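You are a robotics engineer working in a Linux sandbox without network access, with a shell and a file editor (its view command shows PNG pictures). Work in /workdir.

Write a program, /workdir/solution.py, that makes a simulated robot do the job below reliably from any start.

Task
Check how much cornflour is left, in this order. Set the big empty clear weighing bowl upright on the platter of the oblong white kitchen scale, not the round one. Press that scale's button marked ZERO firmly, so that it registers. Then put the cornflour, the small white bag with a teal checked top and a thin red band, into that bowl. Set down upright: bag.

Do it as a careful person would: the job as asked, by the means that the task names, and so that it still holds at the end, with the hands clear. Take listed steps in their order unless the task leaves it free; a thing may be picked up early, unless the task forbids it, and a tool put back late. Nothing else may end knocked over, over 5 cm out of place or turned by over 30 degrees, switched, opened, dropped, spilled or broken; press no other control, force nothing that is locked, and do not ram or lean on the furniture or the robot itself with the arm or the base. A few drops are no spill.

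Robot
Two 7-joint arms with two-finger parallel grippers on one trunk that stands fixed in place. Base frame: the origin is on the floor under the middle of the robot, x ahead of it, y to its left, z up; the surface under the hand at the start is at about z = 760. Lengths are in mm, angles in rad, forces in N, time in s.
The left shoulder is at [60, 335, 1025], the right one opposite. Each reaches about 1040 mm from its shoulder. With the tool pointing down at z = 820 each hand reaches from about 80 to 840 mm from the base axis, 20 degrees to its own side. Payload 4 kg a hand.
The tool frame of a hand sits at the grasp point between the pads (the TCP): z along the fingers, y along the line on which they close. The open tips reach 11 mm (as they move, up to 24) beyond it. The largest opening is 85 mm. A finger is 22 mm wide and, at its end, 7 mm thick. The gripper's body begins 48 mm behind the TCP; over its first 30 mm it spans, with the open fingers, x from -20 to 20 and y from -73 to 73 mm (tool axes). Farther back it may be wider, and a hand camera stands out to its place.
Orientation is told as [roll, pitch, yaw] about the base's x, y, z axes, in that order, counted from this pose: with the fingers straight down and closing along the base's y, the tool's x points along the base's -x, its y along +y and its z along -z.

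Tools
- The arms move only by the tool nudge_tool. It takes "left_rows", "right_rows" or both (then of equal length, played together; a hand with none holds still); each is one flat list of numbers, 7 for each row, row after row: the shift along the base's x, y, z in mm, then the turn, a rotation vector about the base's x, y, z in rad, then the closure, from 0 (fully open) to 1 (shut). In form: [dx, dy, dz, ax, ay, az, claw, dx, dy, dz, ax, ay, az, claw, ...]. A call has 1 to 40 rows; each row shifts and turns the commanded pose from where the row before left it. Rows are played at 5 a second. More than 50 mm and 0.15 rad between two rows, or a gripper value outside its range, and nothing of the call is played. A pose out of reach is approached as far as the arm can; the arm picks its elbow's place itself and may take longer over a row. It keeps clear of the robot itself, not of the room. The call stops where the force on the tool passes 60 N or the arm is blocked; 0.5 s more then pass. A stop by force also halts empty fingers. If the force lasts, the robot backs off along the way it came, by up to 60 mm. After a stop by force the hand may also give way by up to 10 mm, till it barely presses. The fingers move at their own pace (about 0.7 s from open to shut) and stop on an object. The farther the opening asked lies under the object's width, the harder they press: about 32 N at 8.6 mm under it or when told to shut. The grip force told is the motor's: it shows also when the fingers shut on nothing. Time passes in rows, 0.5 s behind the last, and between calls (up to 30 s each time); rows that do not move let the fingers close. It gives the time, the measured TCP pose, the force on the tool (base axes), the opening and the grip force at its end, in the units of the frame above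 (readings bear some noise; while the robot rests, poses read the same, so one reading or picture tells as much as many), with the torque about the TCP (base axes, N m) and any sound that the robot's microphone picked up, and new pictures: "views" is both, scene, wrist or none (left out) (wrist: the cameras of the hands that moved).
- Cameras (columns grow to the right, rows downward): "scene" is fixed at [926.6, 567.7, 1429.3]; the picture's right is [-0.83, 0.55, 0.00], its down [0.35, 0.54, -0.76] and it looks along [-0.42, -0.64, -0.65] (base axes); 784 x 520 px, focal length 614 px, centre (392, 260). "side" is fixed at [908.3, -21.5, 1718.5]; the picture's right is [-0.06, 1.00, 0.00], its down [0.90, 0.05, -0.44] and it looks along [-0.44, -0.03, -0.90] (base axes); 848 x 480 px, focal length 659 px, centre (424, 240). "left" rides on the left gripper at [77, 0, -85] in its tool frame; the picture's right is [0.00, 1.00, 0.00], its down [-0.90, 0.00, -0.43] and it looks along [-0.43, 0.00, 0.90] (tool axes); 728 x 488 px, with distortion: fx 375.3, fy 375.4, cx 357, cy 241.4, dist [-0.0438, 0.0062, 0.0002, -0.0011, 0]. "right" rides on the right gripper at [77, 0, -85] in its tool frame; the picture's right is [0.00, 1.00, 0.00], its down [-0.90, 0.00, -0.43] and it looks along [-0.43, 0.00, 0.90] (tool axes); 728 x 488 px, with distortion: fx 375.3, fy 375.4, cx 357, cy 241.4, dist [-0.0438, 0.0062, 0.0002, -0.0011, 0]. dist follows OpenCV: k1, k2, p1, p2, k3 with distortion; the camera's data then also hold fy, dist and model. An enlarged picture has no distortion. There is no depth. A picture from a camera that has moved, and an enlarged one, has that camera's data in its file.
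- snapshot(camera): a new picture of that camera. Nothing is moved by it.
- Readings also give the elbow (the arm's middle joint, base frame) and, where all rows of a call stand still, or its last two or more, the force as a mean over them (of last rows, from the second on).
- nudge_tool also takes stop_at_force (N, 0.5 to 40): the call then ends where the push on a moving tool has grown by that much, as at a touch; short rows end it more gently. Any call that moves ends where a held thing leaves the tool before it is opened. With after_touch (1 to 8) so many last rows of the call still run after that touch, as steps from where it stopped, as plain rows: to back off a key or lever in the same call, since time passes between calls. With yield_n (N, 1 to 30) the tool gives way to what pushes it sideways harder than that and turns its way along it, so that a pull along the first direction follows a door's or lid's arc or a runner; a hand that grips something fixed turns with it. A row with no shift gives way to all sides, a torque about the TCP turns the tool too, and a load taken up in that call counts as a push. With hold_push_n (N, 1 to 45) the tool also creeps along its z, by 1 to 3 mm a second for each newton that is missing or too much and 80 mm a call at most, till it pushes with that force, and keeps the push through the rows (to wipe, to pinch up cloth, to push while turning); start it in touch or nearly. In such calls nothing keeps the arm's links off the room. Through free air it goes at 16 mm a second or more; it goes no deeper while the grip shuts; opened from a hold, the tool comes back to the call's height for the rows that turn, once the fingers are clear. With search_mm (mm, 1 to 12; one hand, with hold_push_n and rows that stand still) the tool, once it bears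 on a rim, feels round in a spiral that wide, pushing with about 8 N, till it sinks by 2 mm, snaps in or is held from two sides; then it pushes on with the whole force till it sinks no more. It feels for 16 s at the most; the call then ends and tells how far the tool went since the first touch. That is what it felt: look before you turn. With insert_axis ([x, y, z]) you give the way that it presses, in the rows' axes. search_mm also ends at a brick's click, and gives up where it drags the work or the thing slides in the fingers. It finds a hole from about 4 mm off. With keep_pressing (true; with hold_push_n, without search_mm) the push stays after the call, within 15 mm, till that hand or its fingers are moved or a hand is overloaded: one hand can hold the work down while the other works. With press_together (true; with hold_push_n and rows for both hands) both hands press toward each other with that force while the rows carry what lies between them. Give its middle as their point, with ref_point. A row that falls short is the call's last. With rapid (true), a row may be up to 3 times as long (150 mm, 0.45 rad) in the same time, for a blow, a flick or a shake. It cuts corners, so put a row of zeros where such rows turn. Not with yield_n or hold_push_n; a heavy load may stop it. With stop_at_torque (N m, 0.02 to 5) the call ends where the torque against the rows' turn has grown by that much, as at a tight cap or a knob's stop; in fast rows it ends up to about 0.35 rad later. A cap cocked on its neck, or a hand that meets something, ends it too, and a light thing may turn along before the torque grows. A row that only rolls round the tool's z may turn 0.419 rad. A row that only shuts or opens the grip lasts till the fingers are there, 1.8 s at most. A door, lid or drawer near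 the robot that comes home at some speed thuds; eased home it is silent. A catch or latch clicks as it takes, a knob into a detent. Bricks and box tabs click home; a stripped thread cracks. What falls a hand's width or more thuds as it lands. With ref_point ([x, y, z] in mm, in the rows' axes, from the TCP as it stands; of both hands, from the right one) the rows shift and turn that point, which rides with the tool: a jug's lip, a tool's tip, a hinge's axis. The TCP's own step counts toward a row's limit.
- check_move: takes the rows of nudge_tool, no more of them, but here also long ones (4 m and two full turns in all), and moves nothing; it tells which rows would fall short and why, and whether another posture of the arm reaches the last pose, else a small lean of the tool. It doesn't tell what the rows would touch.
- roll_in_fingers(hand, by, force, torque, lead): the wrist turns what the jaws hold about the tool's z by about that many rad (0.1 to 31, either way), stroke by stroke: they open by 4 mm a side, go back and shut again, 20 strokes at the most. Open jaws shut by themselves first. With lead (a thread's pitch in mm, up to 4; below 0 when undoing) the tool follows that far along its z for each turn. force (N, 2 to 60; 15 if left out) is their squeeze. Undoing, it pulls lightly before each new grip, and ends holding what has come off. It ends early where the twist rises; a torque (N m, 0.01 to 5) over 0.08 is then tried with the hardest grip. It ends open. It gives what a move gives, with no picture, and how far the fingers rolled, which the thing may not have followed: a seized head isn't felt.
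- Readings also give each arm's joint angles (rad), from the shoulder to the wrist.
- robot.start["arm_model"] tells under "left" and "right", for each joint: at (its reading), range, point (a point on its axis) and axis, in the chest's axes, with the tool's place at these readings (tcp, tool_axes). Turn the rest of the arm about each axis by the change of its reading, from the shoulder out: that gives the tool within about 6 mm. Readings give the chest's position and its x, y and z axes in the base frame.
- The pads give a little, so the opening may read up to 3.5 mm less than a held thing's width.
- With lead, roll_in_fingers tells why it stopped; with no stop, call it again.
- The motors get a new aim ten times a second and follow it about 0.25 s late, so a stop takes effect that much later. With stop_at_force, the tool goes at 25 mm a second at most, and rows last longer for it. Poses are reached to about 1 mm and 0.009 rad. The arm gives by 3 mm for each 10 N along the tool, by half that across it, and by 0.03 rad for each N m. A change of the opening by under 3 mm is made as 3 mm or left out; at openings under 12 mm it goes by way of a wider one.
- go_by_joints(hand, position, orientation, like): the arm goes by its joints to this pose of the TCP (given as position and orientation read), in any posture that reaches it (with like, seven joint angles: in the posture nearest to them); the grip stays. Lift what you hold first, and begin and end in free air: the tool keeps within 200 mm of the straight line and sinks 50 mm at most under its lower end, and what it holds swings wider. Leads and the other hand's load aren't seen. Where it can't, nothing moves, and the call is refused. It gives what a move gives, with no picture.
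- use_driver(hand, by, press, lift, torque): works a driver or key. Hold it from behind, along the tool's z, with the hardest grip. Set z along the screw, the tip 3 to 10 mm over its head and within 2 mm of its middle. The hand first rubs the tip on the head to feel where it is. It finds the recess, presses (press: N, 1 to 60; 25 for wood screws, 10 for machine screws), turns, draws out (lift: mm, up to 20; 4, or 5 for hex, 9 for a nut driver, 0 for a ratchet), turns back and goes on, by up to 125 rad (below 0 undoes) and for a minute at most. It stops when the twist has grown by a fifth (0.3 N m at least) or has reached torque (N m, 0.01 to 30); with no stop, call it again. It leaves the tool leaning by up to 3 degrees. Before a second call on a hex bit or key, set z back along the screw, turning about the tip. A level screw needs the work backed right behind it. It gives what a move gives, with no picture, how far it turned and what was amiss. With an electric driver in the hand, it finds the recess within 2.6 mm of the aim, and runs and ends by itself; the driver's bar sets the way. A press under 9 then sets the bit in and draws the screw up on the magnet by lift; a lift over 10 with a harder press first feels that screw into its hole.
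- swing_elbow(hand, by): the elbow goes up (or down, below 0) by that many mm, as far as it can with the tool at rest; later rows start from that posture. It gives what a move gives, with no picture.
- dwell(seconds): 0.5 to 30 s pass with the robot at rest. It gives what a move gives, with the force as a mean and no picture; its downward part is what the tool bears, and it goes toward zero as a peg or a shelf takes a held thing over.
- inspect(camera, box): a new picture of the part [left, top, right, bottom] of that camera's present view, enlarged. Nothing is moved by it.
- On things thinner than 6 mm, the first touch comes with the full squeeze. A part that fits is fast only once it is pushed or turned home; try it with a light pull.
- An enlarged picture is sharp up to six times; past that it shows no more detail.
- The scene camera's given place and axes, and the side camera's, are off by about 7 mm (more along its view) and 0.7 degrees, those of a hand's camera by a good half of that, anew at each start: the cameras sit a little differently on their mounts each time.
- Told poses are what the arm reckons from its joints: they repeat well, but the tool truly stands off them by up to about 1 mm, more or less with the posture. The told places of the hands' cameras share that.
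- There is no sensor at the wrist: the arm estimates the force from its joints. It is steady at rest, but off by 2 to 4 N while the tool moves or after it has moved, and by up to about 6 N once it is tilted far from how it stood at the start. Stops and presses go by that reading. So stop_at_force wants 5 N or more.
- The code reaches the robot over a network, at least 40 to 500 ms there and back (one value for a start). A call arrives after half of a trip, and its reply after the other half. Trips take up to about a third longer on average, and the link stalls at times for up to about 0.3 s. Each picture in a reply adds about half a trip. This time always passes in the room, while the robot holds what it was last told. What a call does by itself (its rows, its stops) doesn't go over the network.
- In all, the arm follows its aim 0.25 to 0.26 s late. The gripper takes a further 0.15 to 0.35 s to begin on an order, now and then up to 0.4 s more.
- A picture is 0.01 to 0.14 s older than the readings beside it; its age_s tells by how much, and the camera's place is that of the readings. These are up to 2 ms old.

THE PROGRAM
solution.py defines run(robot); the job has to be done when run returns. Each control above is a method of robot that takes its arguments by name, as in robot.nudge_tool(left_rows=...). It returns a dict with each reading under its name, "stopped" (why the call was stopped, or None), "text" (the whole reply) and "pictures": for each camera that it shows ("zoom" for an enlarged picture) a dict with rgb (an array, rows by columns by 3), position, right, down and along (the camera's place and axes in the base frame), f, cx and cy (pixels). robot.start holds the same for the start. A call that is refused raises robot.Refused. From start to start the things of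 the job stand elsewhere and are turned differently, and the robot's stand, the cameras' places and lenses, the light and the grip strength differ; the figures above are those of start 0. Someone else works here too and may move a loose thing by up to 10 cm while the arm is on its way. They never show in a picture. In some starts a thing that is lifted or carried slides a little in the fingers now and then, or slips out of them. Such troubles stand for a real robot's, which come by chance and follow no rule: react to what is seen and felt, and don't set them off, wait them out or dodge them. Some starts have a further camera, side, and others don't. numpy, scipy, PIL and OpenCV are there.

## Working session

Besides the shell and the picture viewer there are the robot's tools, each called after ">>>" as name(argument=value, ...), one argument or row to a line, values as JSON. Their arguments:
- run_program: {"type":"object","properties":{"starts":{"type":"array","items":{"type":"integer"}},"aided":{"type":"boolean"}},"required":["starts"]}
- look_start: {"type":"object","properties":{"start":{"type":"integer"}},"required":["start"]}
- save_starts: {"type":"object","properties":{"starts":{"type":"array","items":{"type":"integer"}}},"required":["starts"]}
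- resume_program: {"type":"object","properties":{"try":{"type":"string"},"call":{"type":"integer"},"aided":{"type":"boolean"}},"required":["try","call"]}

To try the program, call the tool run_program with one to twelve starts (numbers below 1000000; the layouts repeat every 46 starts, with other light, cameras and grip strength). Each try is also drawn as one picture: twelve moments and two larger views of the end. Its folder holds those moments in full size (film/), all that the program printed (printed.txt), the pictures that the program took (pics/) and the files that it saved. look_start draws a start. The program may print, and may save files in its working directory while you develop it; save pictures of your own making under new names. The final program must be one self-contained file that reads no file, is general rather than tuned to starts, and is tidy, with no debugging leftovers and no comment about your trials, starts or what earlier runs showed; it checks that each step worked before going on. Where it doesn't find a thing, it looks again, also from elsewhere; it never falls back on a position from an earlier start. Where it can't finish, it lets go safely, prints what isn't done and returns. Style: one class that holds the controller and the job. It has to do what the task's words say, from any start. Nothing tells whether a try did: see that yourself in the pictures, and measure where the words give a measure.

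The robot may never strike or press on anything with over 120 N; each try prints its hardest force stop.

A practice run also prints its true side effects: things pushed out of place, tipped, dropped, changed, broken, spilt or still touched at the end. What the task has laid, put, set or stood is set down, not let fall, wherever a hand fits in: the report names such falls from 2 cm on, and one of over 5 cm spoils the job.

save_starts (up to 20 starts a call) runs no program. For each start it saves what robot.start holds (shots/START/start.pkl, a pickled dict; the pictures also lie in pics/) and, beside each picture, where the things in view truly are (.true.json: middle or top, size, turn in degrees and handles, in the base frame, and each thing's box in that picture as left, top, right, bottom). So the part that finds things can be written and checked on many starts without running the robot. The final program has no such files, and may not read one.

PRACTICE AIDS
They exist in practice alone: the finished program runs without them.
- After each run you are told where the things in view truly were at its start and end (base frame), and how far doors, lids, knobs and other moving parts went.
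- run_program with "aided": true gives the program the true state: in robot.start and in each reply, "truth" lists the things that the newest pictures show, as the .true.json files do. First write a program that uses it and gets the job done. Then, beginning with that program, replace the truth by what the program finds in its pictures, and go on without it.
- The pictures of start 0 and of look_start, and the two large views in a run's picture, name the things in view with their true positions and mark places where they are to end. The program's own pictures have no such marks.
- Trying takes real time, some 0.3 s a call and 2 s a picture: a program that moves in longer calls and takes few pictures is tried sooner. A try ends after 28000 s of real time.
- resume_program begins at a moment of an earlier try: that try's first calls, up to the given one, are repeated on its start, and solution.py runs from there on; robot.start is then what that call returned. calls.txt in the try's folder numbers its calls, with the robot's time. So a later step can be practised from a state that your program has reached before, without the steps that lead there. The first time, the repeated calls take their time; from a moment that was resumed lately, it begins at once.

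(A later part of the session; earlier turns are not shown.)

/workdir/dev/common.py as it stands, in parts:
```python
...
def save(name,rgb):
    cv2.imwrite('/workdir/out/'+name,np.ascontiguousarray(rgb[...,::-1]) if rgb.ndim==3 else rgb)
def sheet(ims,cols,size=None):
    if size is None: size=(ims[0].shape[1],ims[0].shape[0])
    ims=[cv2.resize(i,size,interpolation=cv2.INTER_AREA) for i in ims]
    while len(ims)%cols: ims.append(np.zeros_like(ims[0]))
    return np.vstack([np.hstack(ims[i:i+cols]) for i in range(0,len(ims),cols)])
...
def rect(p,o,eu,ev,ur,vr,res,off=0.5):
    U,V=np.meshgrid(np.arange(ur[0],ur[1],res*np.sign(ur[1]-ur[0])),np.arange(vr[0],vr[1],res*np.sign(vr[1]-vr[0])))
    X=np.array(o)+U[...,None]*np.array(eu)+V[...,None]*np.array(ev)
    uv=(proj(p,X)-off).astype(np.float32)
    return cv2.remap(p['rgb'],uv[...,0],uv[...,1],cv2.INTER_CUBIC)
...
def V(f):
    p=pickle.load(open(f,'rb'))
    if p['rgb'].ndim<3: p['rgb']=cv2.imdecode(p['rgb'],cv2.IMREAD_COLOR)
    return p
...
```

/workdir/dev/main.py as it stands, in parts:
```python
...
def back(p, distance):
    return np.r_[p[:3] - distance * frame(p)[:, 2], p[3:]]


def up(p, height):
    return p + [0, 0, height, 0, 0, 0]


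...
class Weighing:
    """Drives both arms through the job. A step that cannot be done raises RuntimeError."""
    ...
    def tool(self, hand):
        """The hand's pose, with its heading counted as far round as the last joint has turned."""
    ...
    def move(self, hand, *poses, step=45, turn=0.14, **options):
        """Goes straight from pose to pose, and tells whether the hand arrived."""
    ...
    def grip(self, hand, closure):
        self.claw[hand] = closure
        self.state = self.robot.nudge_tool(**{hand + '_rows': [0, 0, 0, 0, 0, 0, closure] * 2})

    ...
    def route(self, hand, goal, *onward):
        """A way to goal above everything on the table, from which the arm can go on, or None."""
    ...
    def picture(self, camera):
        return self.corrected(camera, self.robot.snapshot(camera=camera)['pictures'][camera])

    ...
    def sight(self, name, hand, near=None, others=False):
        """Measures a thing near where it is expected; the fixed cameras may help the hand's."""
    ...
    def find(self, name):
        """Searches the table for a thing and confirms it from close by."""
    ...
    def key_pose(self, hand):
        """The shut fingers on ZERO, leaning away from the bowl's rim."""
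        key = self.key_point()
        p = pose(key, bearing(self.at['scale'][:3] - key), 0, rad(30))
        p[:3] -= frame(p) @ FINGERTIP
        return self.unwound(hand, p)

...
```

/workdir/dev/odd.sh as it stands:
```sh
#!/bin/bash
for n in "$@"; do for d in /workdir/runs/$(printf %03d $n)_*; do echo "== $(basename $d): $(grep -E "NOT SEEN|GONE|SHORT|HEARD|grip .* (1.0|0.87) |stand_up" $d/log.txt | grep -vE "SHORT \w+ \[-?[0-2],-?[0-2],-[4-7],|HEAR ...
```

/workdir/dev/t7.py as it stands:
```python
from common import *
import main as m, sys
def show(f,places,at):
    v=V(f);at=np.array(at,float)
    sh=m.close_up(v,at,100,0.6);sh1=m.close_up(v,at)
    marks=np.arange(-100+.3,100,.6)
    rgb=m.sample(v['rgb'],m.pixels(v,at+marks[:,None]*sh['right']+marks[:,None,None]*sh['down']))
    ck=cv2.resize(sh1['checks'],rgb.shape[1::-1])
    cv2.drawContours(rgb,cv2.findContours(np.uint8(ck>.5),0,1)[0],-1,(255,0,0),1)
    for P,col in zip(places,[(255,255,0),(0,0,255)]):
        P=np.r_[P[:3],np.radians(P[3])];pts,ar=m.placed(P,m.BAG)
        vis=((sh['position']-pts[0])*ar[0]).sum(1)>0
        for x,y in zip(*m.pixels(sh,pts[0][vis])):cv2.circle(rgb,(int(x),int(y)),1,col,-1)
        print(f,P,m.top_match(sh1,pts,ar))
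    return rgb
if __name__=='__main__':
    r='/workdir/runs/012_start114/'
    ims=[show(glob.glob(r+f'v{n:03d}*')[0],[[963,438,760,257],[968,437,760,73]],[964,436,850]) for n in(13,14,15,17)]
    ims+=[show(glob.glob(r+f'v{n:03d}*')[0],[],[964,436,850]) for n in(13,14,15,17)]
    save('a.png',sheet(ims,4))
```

>>> run_program(
  starts=[26,16],
  aided=true,
)

```text
start 26: the program ran to its end; ended at 517 s after 385 calls; force stops 0; side effects: none; picture: runs/016_start26/film.png
truly, at the start (base frame, mm): weighing bowl middle [371.0, -37.0, 793.0], turned -21.0 degrees; scale platter top [722.0, -282.0, 800.0], turned -90.0 degrees; scale zero button middle [632.0, -229.0, 787.0], slid to -0.0 (shut 0.0, open 2.0); cornflour bag middle [385.0, 297.0, 822.0], turned -32.0 degrees; scale bowl top [371.0, -37.0, 764.0], turned -21.0 degrees; scale power button middle [704.0, -177.0, 787.0], slid to -0.0 (shut 0.0, open 2.0); kitchen scale middle [704.0, -254.0, 780.0], turned -144.0 degrees; dough ball middle [614.0, 247.0, 773.0]; dough ball middle [632.0, 194.0, 773.0]; spatula middle [684.0, -72.0, 766.0], turned -3.0 degrees; dough ball middle [674.0, 197.0, 774.0]; dough ball middle [662.0, 244.0, 774.0]; dough ball middle [661.0, 295.0, 772.0]; dough piece middle [701.0, 79.0, 770.0]; dough ball middle [705.0, 248.0, 772.0]; dough ball middle [661.0, 339.0, 774.0]
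truly, at the end (base frame, mm): weighing bowl middle [371.0, -37.0, 793.0], turned -21.0 degrees; scale platter top [722.0, -282.0, 800.0], turned -90.0 degrees; scale zero button middle [632.0, -229.0, 787.0], slid to -0.0 (shut 0.0, open 2.0); cornflour bag middle [365.0, 335.0, 822.0]; scale bowl top [371.0, -37.0, 764.0], turned -21.0 degrees; dough ball middle [614.0, 247.0, 773.0]; dough ball middle [632.0, 194.0, 773.0]; dough ball middle [661.0, 295.0, 772.0]; dough ball middle [662.0, 244.0, 774.0]; dough ball middle [661.0, 339.0, 774.0]; tray of dough balls middle [666.0, 325.0, 774.0], turned -87.0 degrees; dough ball middle [662.0, 390.0, 773.0]; dough ball middle [674.0, 197.0, 774.0]; dough ball middle [650.0, 434.0, 774.0]; dough ball middle [705.0, 248.0, 772.0]; dough ball middle [707.0, 297.0, 773.0]
truly, parts that move: scale zero button slides from 0 (shut) to 2 (open) mm: -0 at the start, -0 to -0 on the way, -0 at the end; scale power button slides from 0 (shut) to 2 (open) mm: -0 at the start, -0 to -0 on the way, -0 at the end

start 16: the program ran to its end; ended at 542 s after 382 calls; force stops 0; side effects: none; picture: runs/016_start16/film.png
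truly, at the start (base frame, mm): weighing bowl middle [423.0, -92.0, 793.0], turned -179.0 degrees; scale platter top [772.0, -332.0, 800.0], turned -90.0 degrees; scale zero button middle [682.0, -278.0, 787.0], slid to -0.0 (shut 0.0, open 2.0); cornflour bag middle [383.0, 320.0, 822.0], turned -10.0 degrees; scale bowl top [423.0, -92.0, 764.0], turned -179.0 degrees; dough ball middle [682.0, 144.0, 773.0]; dough ball middle [664.0, 198.0, 773.0]; dough ball middle [724.0, 147.0, 774.0]; dough ball middle [711.0, 195.0, 774.0]; dough piece middle [751.0, 29.0, 770.0]; dough piece middle [755.0, -30.0, 772.0]; dough ball middle [711.0, 245.0, 772.0]; dough ball middle [770.0, 151.0, 773.0]; dough ball middle [754.0, 198.0, 772.0]; work tray middle [758.0, -31.0, 774.0], turned -86.0 degrees; dough piece middle [766.0, -47.0, 773.0]
truly, at the end (base frame, mm): weighing bowl middle [423.0, -92.0, 793.0], turned -179.0 degrees; scale platter top [772.0, -332.0, 800.0], turned -90.0 degrees; scale zero button middle [682.0, -278.0, 787.0], slid to -0.0 (shut 0.0, open 2.0); cornflour bag middle [376.0, 323.0, 822.0]; scale bowl top [423.0, -92.0, 764.0], turned -179.0 degrees; dough ball middle [664.0, 198.0, 773.0]; dough ball middle [711.0, 289.0, 774.0]; dough ball middle [700.0, 384.0, 774.0]; dough ball middle [682.0, 144.0, 773.0]; dough ball middle [711.0, 245.0, 772.0]; dough ball middle [712.0, 341.0, 773.0]; tray of dough balls middle [716.0, 276.0, 774.0], turned -87.0 degrees; dough ball middle [711.0, 195.0, 774.0]; dough ball middle [724.0, 147.0, 774.0]; dough ball middle [747.0, 344.0, 772.0]; dough ball middle [752.0, 303.0, 773.0]
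truly, parts that move: scale zero button slides from 0 (shut) to 2 (open) mm: -0 at the start, -0 to -0 on the way, -0 at the end
```

```bash
cd /workdir; cat runs/016_start*/res.txt | sort -k2,2n -k4,4n | sed -E 's/\.0 / /g; s/rise/r/; s/after/a/' | tr '\n' ';'; cd dev; python - <<'E'
from common import *
fs=[glob.glob('/workdir/runs/015_start12/v088*')[0],glob.glob('/workdir/runs/015_start20/v112*')[0]]
fs+=[glob.glob('/workdir/runs/014_start26/v%03d*'%n)[0] for n in(8,9)]
ims=[V(f)['rgb'] for f in fs]
save('a.png',sheet(ims,2))
E
```

```text
lim 33 air 0 sh 9 z 88 w 12.8 f 11.2 r 25 a 0 v44;lim 33 air 0 sh 9 z 88 w 13.1 f 8.6 r 26 a 0 v74;lim 33 air 0 sh 9 z 88 w 13.3 f 10.3 r 26 a 0 v113;lim 33 air 0 sh 9 z 88 w 13.3 f 9.9 r 24 a 0 v29;lim 33 air 0 sh 9 z 88 w 13.7 f 10.5 r 24 a 0 v8;lim 33 air 0 sh 9 z 88 w 13.7 f 8.6 r 24 a 0 v83;lim 33 air 1 sh 9 z 88 w 11.5 f 12.1 r 25 a 1 v104;lim 33 air 1 sh 9 z 88 w 12.4 f 10 r 25 a 0 v68;lim 33 air 1 sh 9 z 88 w 13.3 f 9.5 r 25 a 0 v101;lim 33 air 1 sh 9 z 88 w 13.7 f 10.3 r 25 a 0 v14;lim 33 air 1 sh 9 z 88 w 13.7 f 7.5 r 24 a 0 v143;lim 33 air 1 sh 9 z 88 w 13.7 f 8.5 r 24 a 0 v95;lim 39 air 0 sh 3 z 83 w 12.8 f 13.6 r 25 a 0 v32;lim 39 air 0 sh 3 z 83 w 13.1 f 11.8 r 26 a 0 v110;lim 39 air 0 sh 3 z 83 w 13.1 f 12.4 r 26 a 0 v62;lim 39 air 0 sh 3 z 83 w 14.1 f 10.1 r 24 a 0 v41;lim 39 air 0 sh 3 z 83 w 14.1 f 10.9 r 25 a 0 v107;lim 39 air 0 sh 3 z 83 w 14.4 f 10.3 r 25 a 0 v65;lim 39 air 1 sh 3 z 83 w 12.8 f 13.4 r 25 a 0 v116;lim 39 air 1 sh 3 z 83 w 13.1 f 13 r 25 a 0 v38;lim 39 air 1 sh 3 z 83 w 13.7 f 10.8 r 26 a 21 v146 STUCK open 29 deeper 0;lim 39 air 1 sh 3 z 83 w 14.1 f 10.4 r 25 a 0 v53;lim 39 air 1 sh 3 z 83 w 14.1 f 12.3 r 25 a 20 v14 STUCK open 29 deeper 29 reclose 0;lim 43 air 0 sh -1 z 79 w 13.1 f 13.7 r 25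 a 0 v128;lim 43 air 0 sh -1 z 79 w 13.7 f 11.9 r 25 a 0 v140;lim 43 air 0 sh -1 z 79 w 14.4 f 11.4 r 24 a 0 v119;lim 43 air 0 sh -1 z 79 w 14.8 f 13.2 r 25 a 0 v149;lim 43 air 1 sh -1 z 79 w 13.1 f 13.5 r 25 a 0 v50;lim 43 air 1 sh -1 z 79 w 13.7 f 12.9 r 24 a 0 v56;lim 43 air 1 sh -1 z 79 w 13.7 f 13.7 r 23 a 0 v26;lim 48 air 0 sh -6 z 74 w 15.2 f 14.2 r 22 a 0 v8;lim 48 air 1 sh -6 z 74 w 14 f 14.7 r 24 a 0 v92;
```

View /workdir/out/a.png

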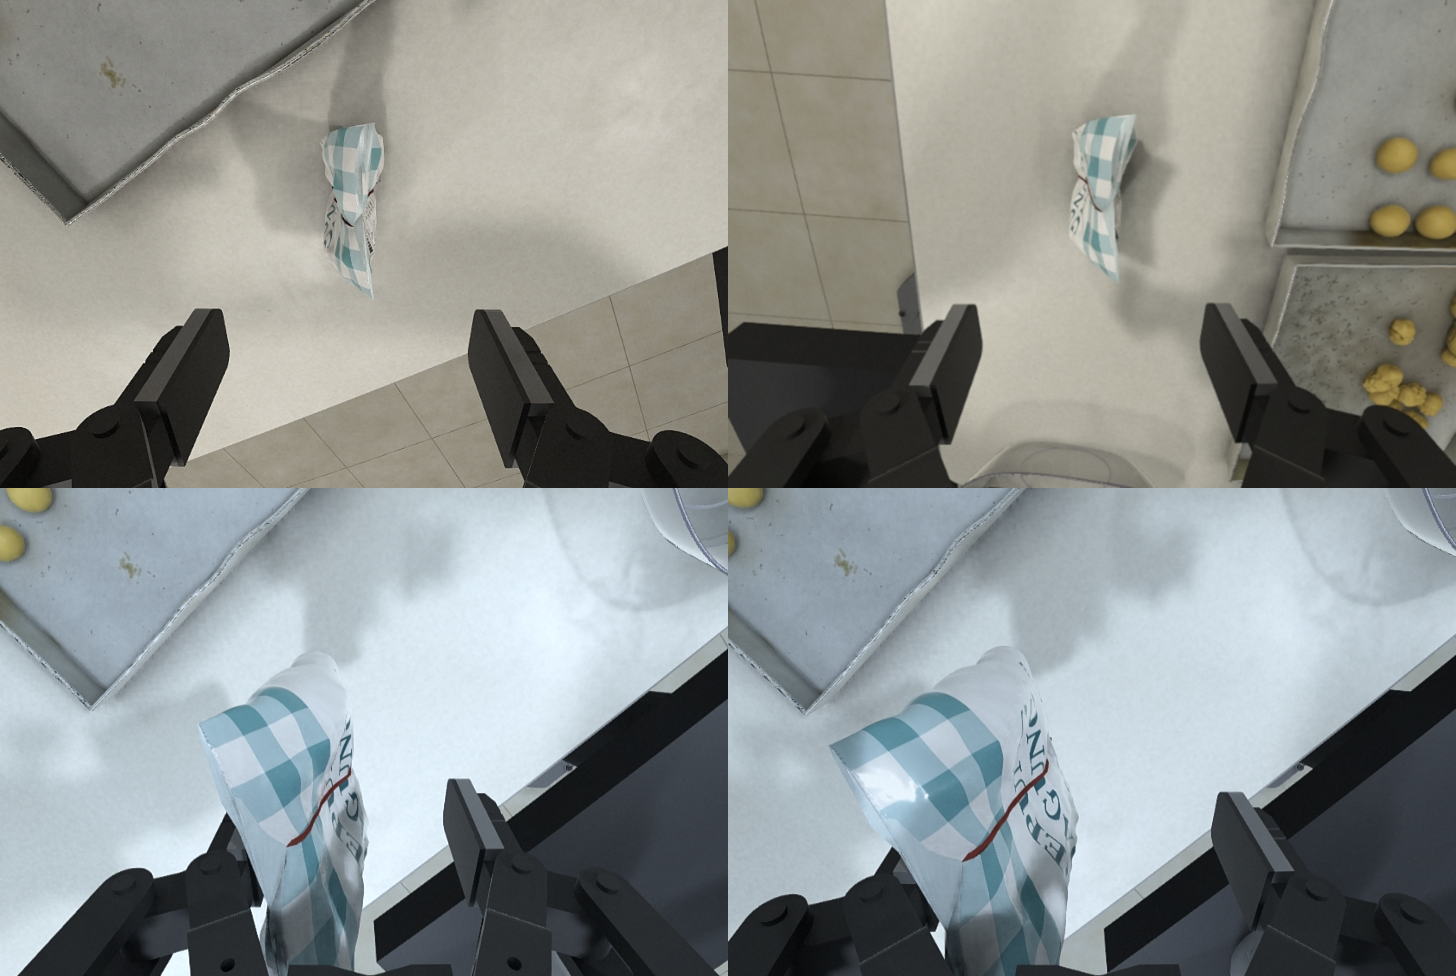

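```bash
cd /workdir/dev; cat > t11.py <<'E'
from t7 import *
import re
ims=[];A=[]
for d in sorted(glob.glob('/workdir/runs/01[56]_*')):
    for l in open(d+'/log.txt'):
        g=re.match(r'\s+bag (left)#(\d+) \(\(\[(-?\d+),(-?\d+),(\d+),(-?\d+)\],([\d.]+)',l)
        if g:A.append((float(g[7]),d,int(g[2]),[int(g[k]) for k in(3,4,5,6)]))
A.sort();print(len(A),np.percentile([a[0] for a in A],[1,5,10,25,50]))
import io,contextlib
for q,d,n,P in A[:45:3]:
    with contextlib.redirect_stdout(io.StringIO()):im=show(glob.glob(d+'/v%03d*'%n)[0],[P],np.r_[P[:2],850])
    cv2.putText(im,f'{d[-6:]} {n} {q:.2f}',(5,20),0,.6,(255,0,0),2);ims.append(im)
save('a.png',sheet(ims,5,(290,290)))
E
python t11.py
```

```text
485 [0.66 0.73 0.75 0.77 0.8 ]
```

View /workdir/out/a.png

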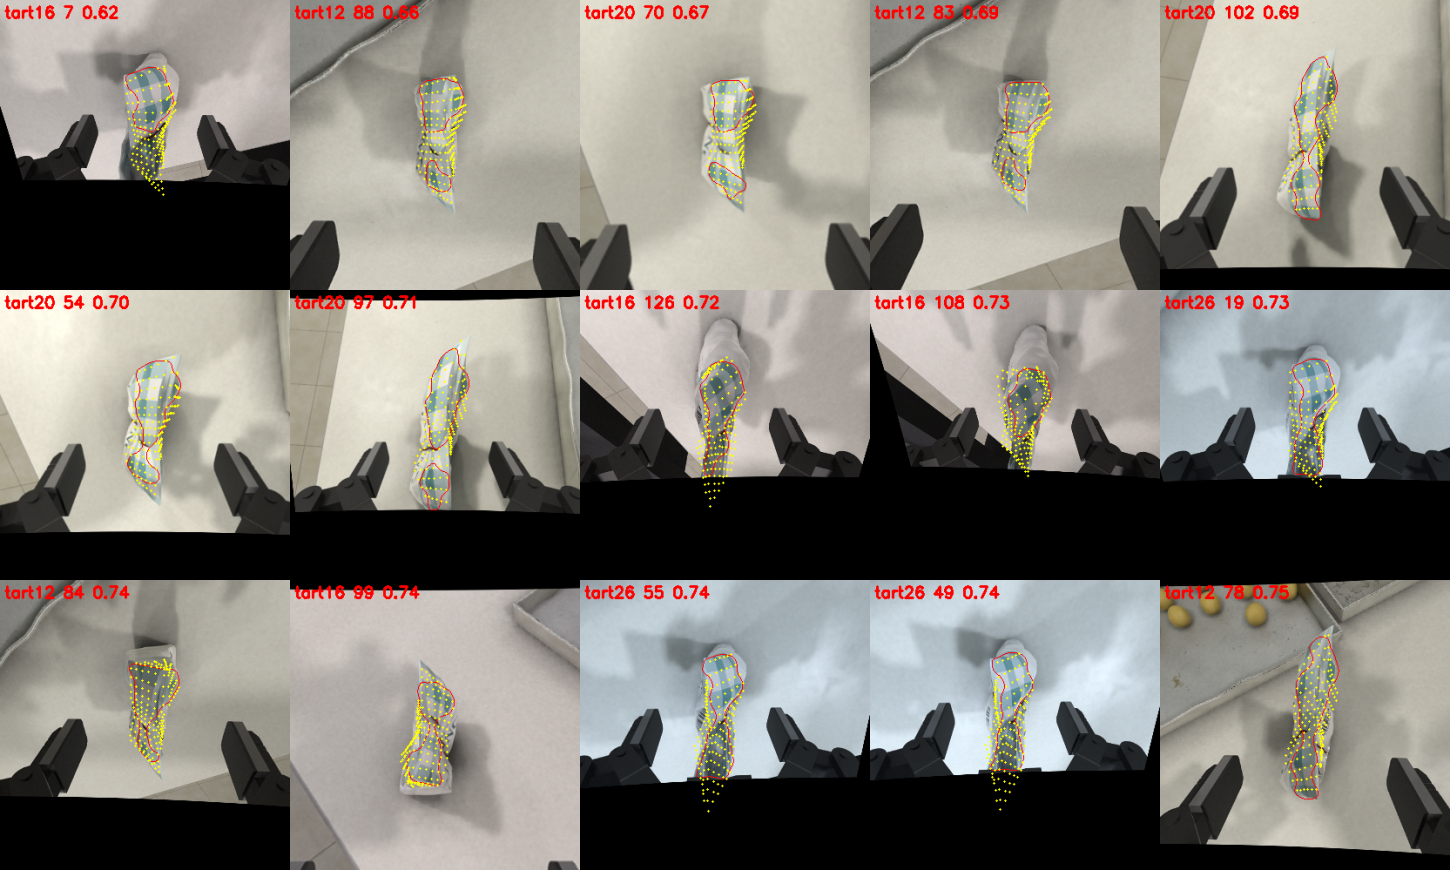

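```bash
cd /workdir; cat > dev/x4.py <<'E'

# ======== experiment ========
def run(robot):
    w=Weighing(robot);w.find('scale');hand='left'
    deep=w.robot.start['right_position'][0]
    import os
    for depth in DEPTHS:
        key=w.key_pose(hand);w.claw[hand]=0
        w.move(hand,*w.route(hand,up(back(key,130),20)));w.sight('scale',hand);key=w.key_pose(hand);w.claw[hand]=1
        w.move(hand,up(back(key,50),12),up(key,12),step=20);w.move(hand,up(key,3),step=5)
        w.move(hand,up(key,-depth),up(key,-depth),step=2.5);print(depth,w.state.get('heard'),w.state['left_contact_force'],np.round(w.tool(hand)-key,1))
        w.move(hand,up(key,14),up(back(key,130),20),step=25)
    w.grip(hand,0);w.picture(hand)
DEPTHS=(1,2,3,4,7,14)
E
cat dev/main.py dev/dbg.py dev/x4.py > solution.py
```

```text
(no output)
```

>>> run_program(
  starts=[12],
  aided=true,
)

```text
start 12: the program ran to its end; ended at 71 s after 48 calls; force stops 0; side effects: none; picture: runs/017_start12/film.png
truly, at the start (base frame, mm): weighing bowl middle [292.0, 339.0, 793.0], turned 35.0 degrees; scale platter top [672.0, 218.0, 800.0], turned -90.0 degrees; scale zero button middle [582.0, 271.0, 787.0], slid to -0.0 (shut 0.0, open 2.0); cornflour bag middle [381.0, 768.0, 822.0], turned 133.0 degrees; scale bowl top [292.0, 339.0, 764.0], turned 35.0 degrees; dough piece middle [655.0, 520.0, 772.0]; dough piece middle [651.0, 579.0, 770.0]; dough ball middle [582.0, 694.0, 773.0]; dough piece middle [667.0, 503.0, 773.0]; work tray middle [658.0, 519.0, 774.0], turned -86.0 degrees; spatula middle [634.0, 428.0, 766.0], turned -3.0 degrees; dough piece middle [687.0, 474.0, 771.0]; dough ball middle [624.0, 697.0, 774.0]; dough piece middle [697.0, 500.0,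 772.0]; dough ball middle [564.0, 747.0, 773.0]; scale power button middle [654.0, 323.0, 787.0], slid to -0.0 (shut 0.0, open 2.0)
truly, at the end (base frame, mm): weighing bowl middle [292.0, 339.0, 793.0], turned 35.0 degrees; scale platter top [672.0, 218.0, 800.0], turned -90.0 degrees; scale zero button middle [583.0, 271.0, 787.0], slid to -0.0 (shut 0.0, open 2.0); cornflour bag middle [381.0, 768.0, 822.0], turned 133.0 degrees; scale bowl top [292.0, 339.0, 764.0], turned 35.0 degrees; scale power button middle [654.0, 323.0, 787.0], slid to -0.0 (shut 0.0, open 2.0); kitchen scale middle [654.0, 246.0, 780.0], turned -144.0 degrees; spatula middle [634.0, 428.0, 766.0], turned -3.0 degrees; dough piece middle [687.0, 474.0, 771.0]; dough piece middle [667.0, 503.0, 773.0]; dough piece middle [725.0, 458.0, 770.0]; dough piece middle [655.0, 520.0, 772.0]; work tray middle [658.0, 519.0, 774.0], turned -86.0 degrees; dough piece middle [697.0, 500.0, 772.0]; round scale tare button middle [774.0, 194.0, 782.0], slid to -0.0 (shut 0.0, open 2.0); dough piece middle [730.0, 484.0, 771.0]
truly, parts that move: scale zero button slides from 0 (shut) to 2 (open) mm: -0 at the start, -0 to 1.5 on the way, -0 at the end; scale power button slides from 0 (shut) to 2 (open) mm: -0 at the start, -0 to -0 on the way, -0 at the end; round scale tare button slides from 0 (shut) to 2 (open) mm: -0 at the start, -0 to -0 on the way, -0 at the end; round scale power button slides from 0 (shut) to 2 (open) mm: -0 at the start, -0 to -0 on the way, -0 at the end
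1 click [-0.2, 1.5, 1.0] [-0.5  0.4 -0.3  0.   0.   0. ]
2 click [-2.7, 1.2, 2.0] [ 0.6 -0.1 -0.5  0.   0.   0. ]
3 click [0.1, -0.5, 4.9] [ 0.2 -0.1 -0.8  0.  -0.   0. ]
4 click [-1.9, 0.2, 6.5] [-0.5  0.4 -0.8 -0.   0.   0. ]
7 click [-3.0, -0.8, 10.4] [-0.   0.6 -0.6  0.   0.   0. ]
14 click [-8.6, 1.3, 25.0] [-0.2 -0.  -1.1  0.   0.   0. ]
```

```bash
cd /workdir/dev; python - <<'E'
from common import *
ims=[]
for f in sorted(glob.glob('/workdir/runs/017_start12/v*left*.pkl'))[1:]:
    v=V(f);yaw=np.radians(126);ex=np.array([np.cos(yaw),np.sin(yaw),0]);ey=np.array([-np.sin(yaw),np.cos(yaw),0])
    im=rect(v,np.array([672,218,789.]),ey,ex,(80,-80),(65,130),.45);cv2.putText(im,f[-13:],(5,14),0,.5,(255,0,0),1);ims.append(im)
save('a.png',sheet(ims,4))
E
```

```text
(no output)
```

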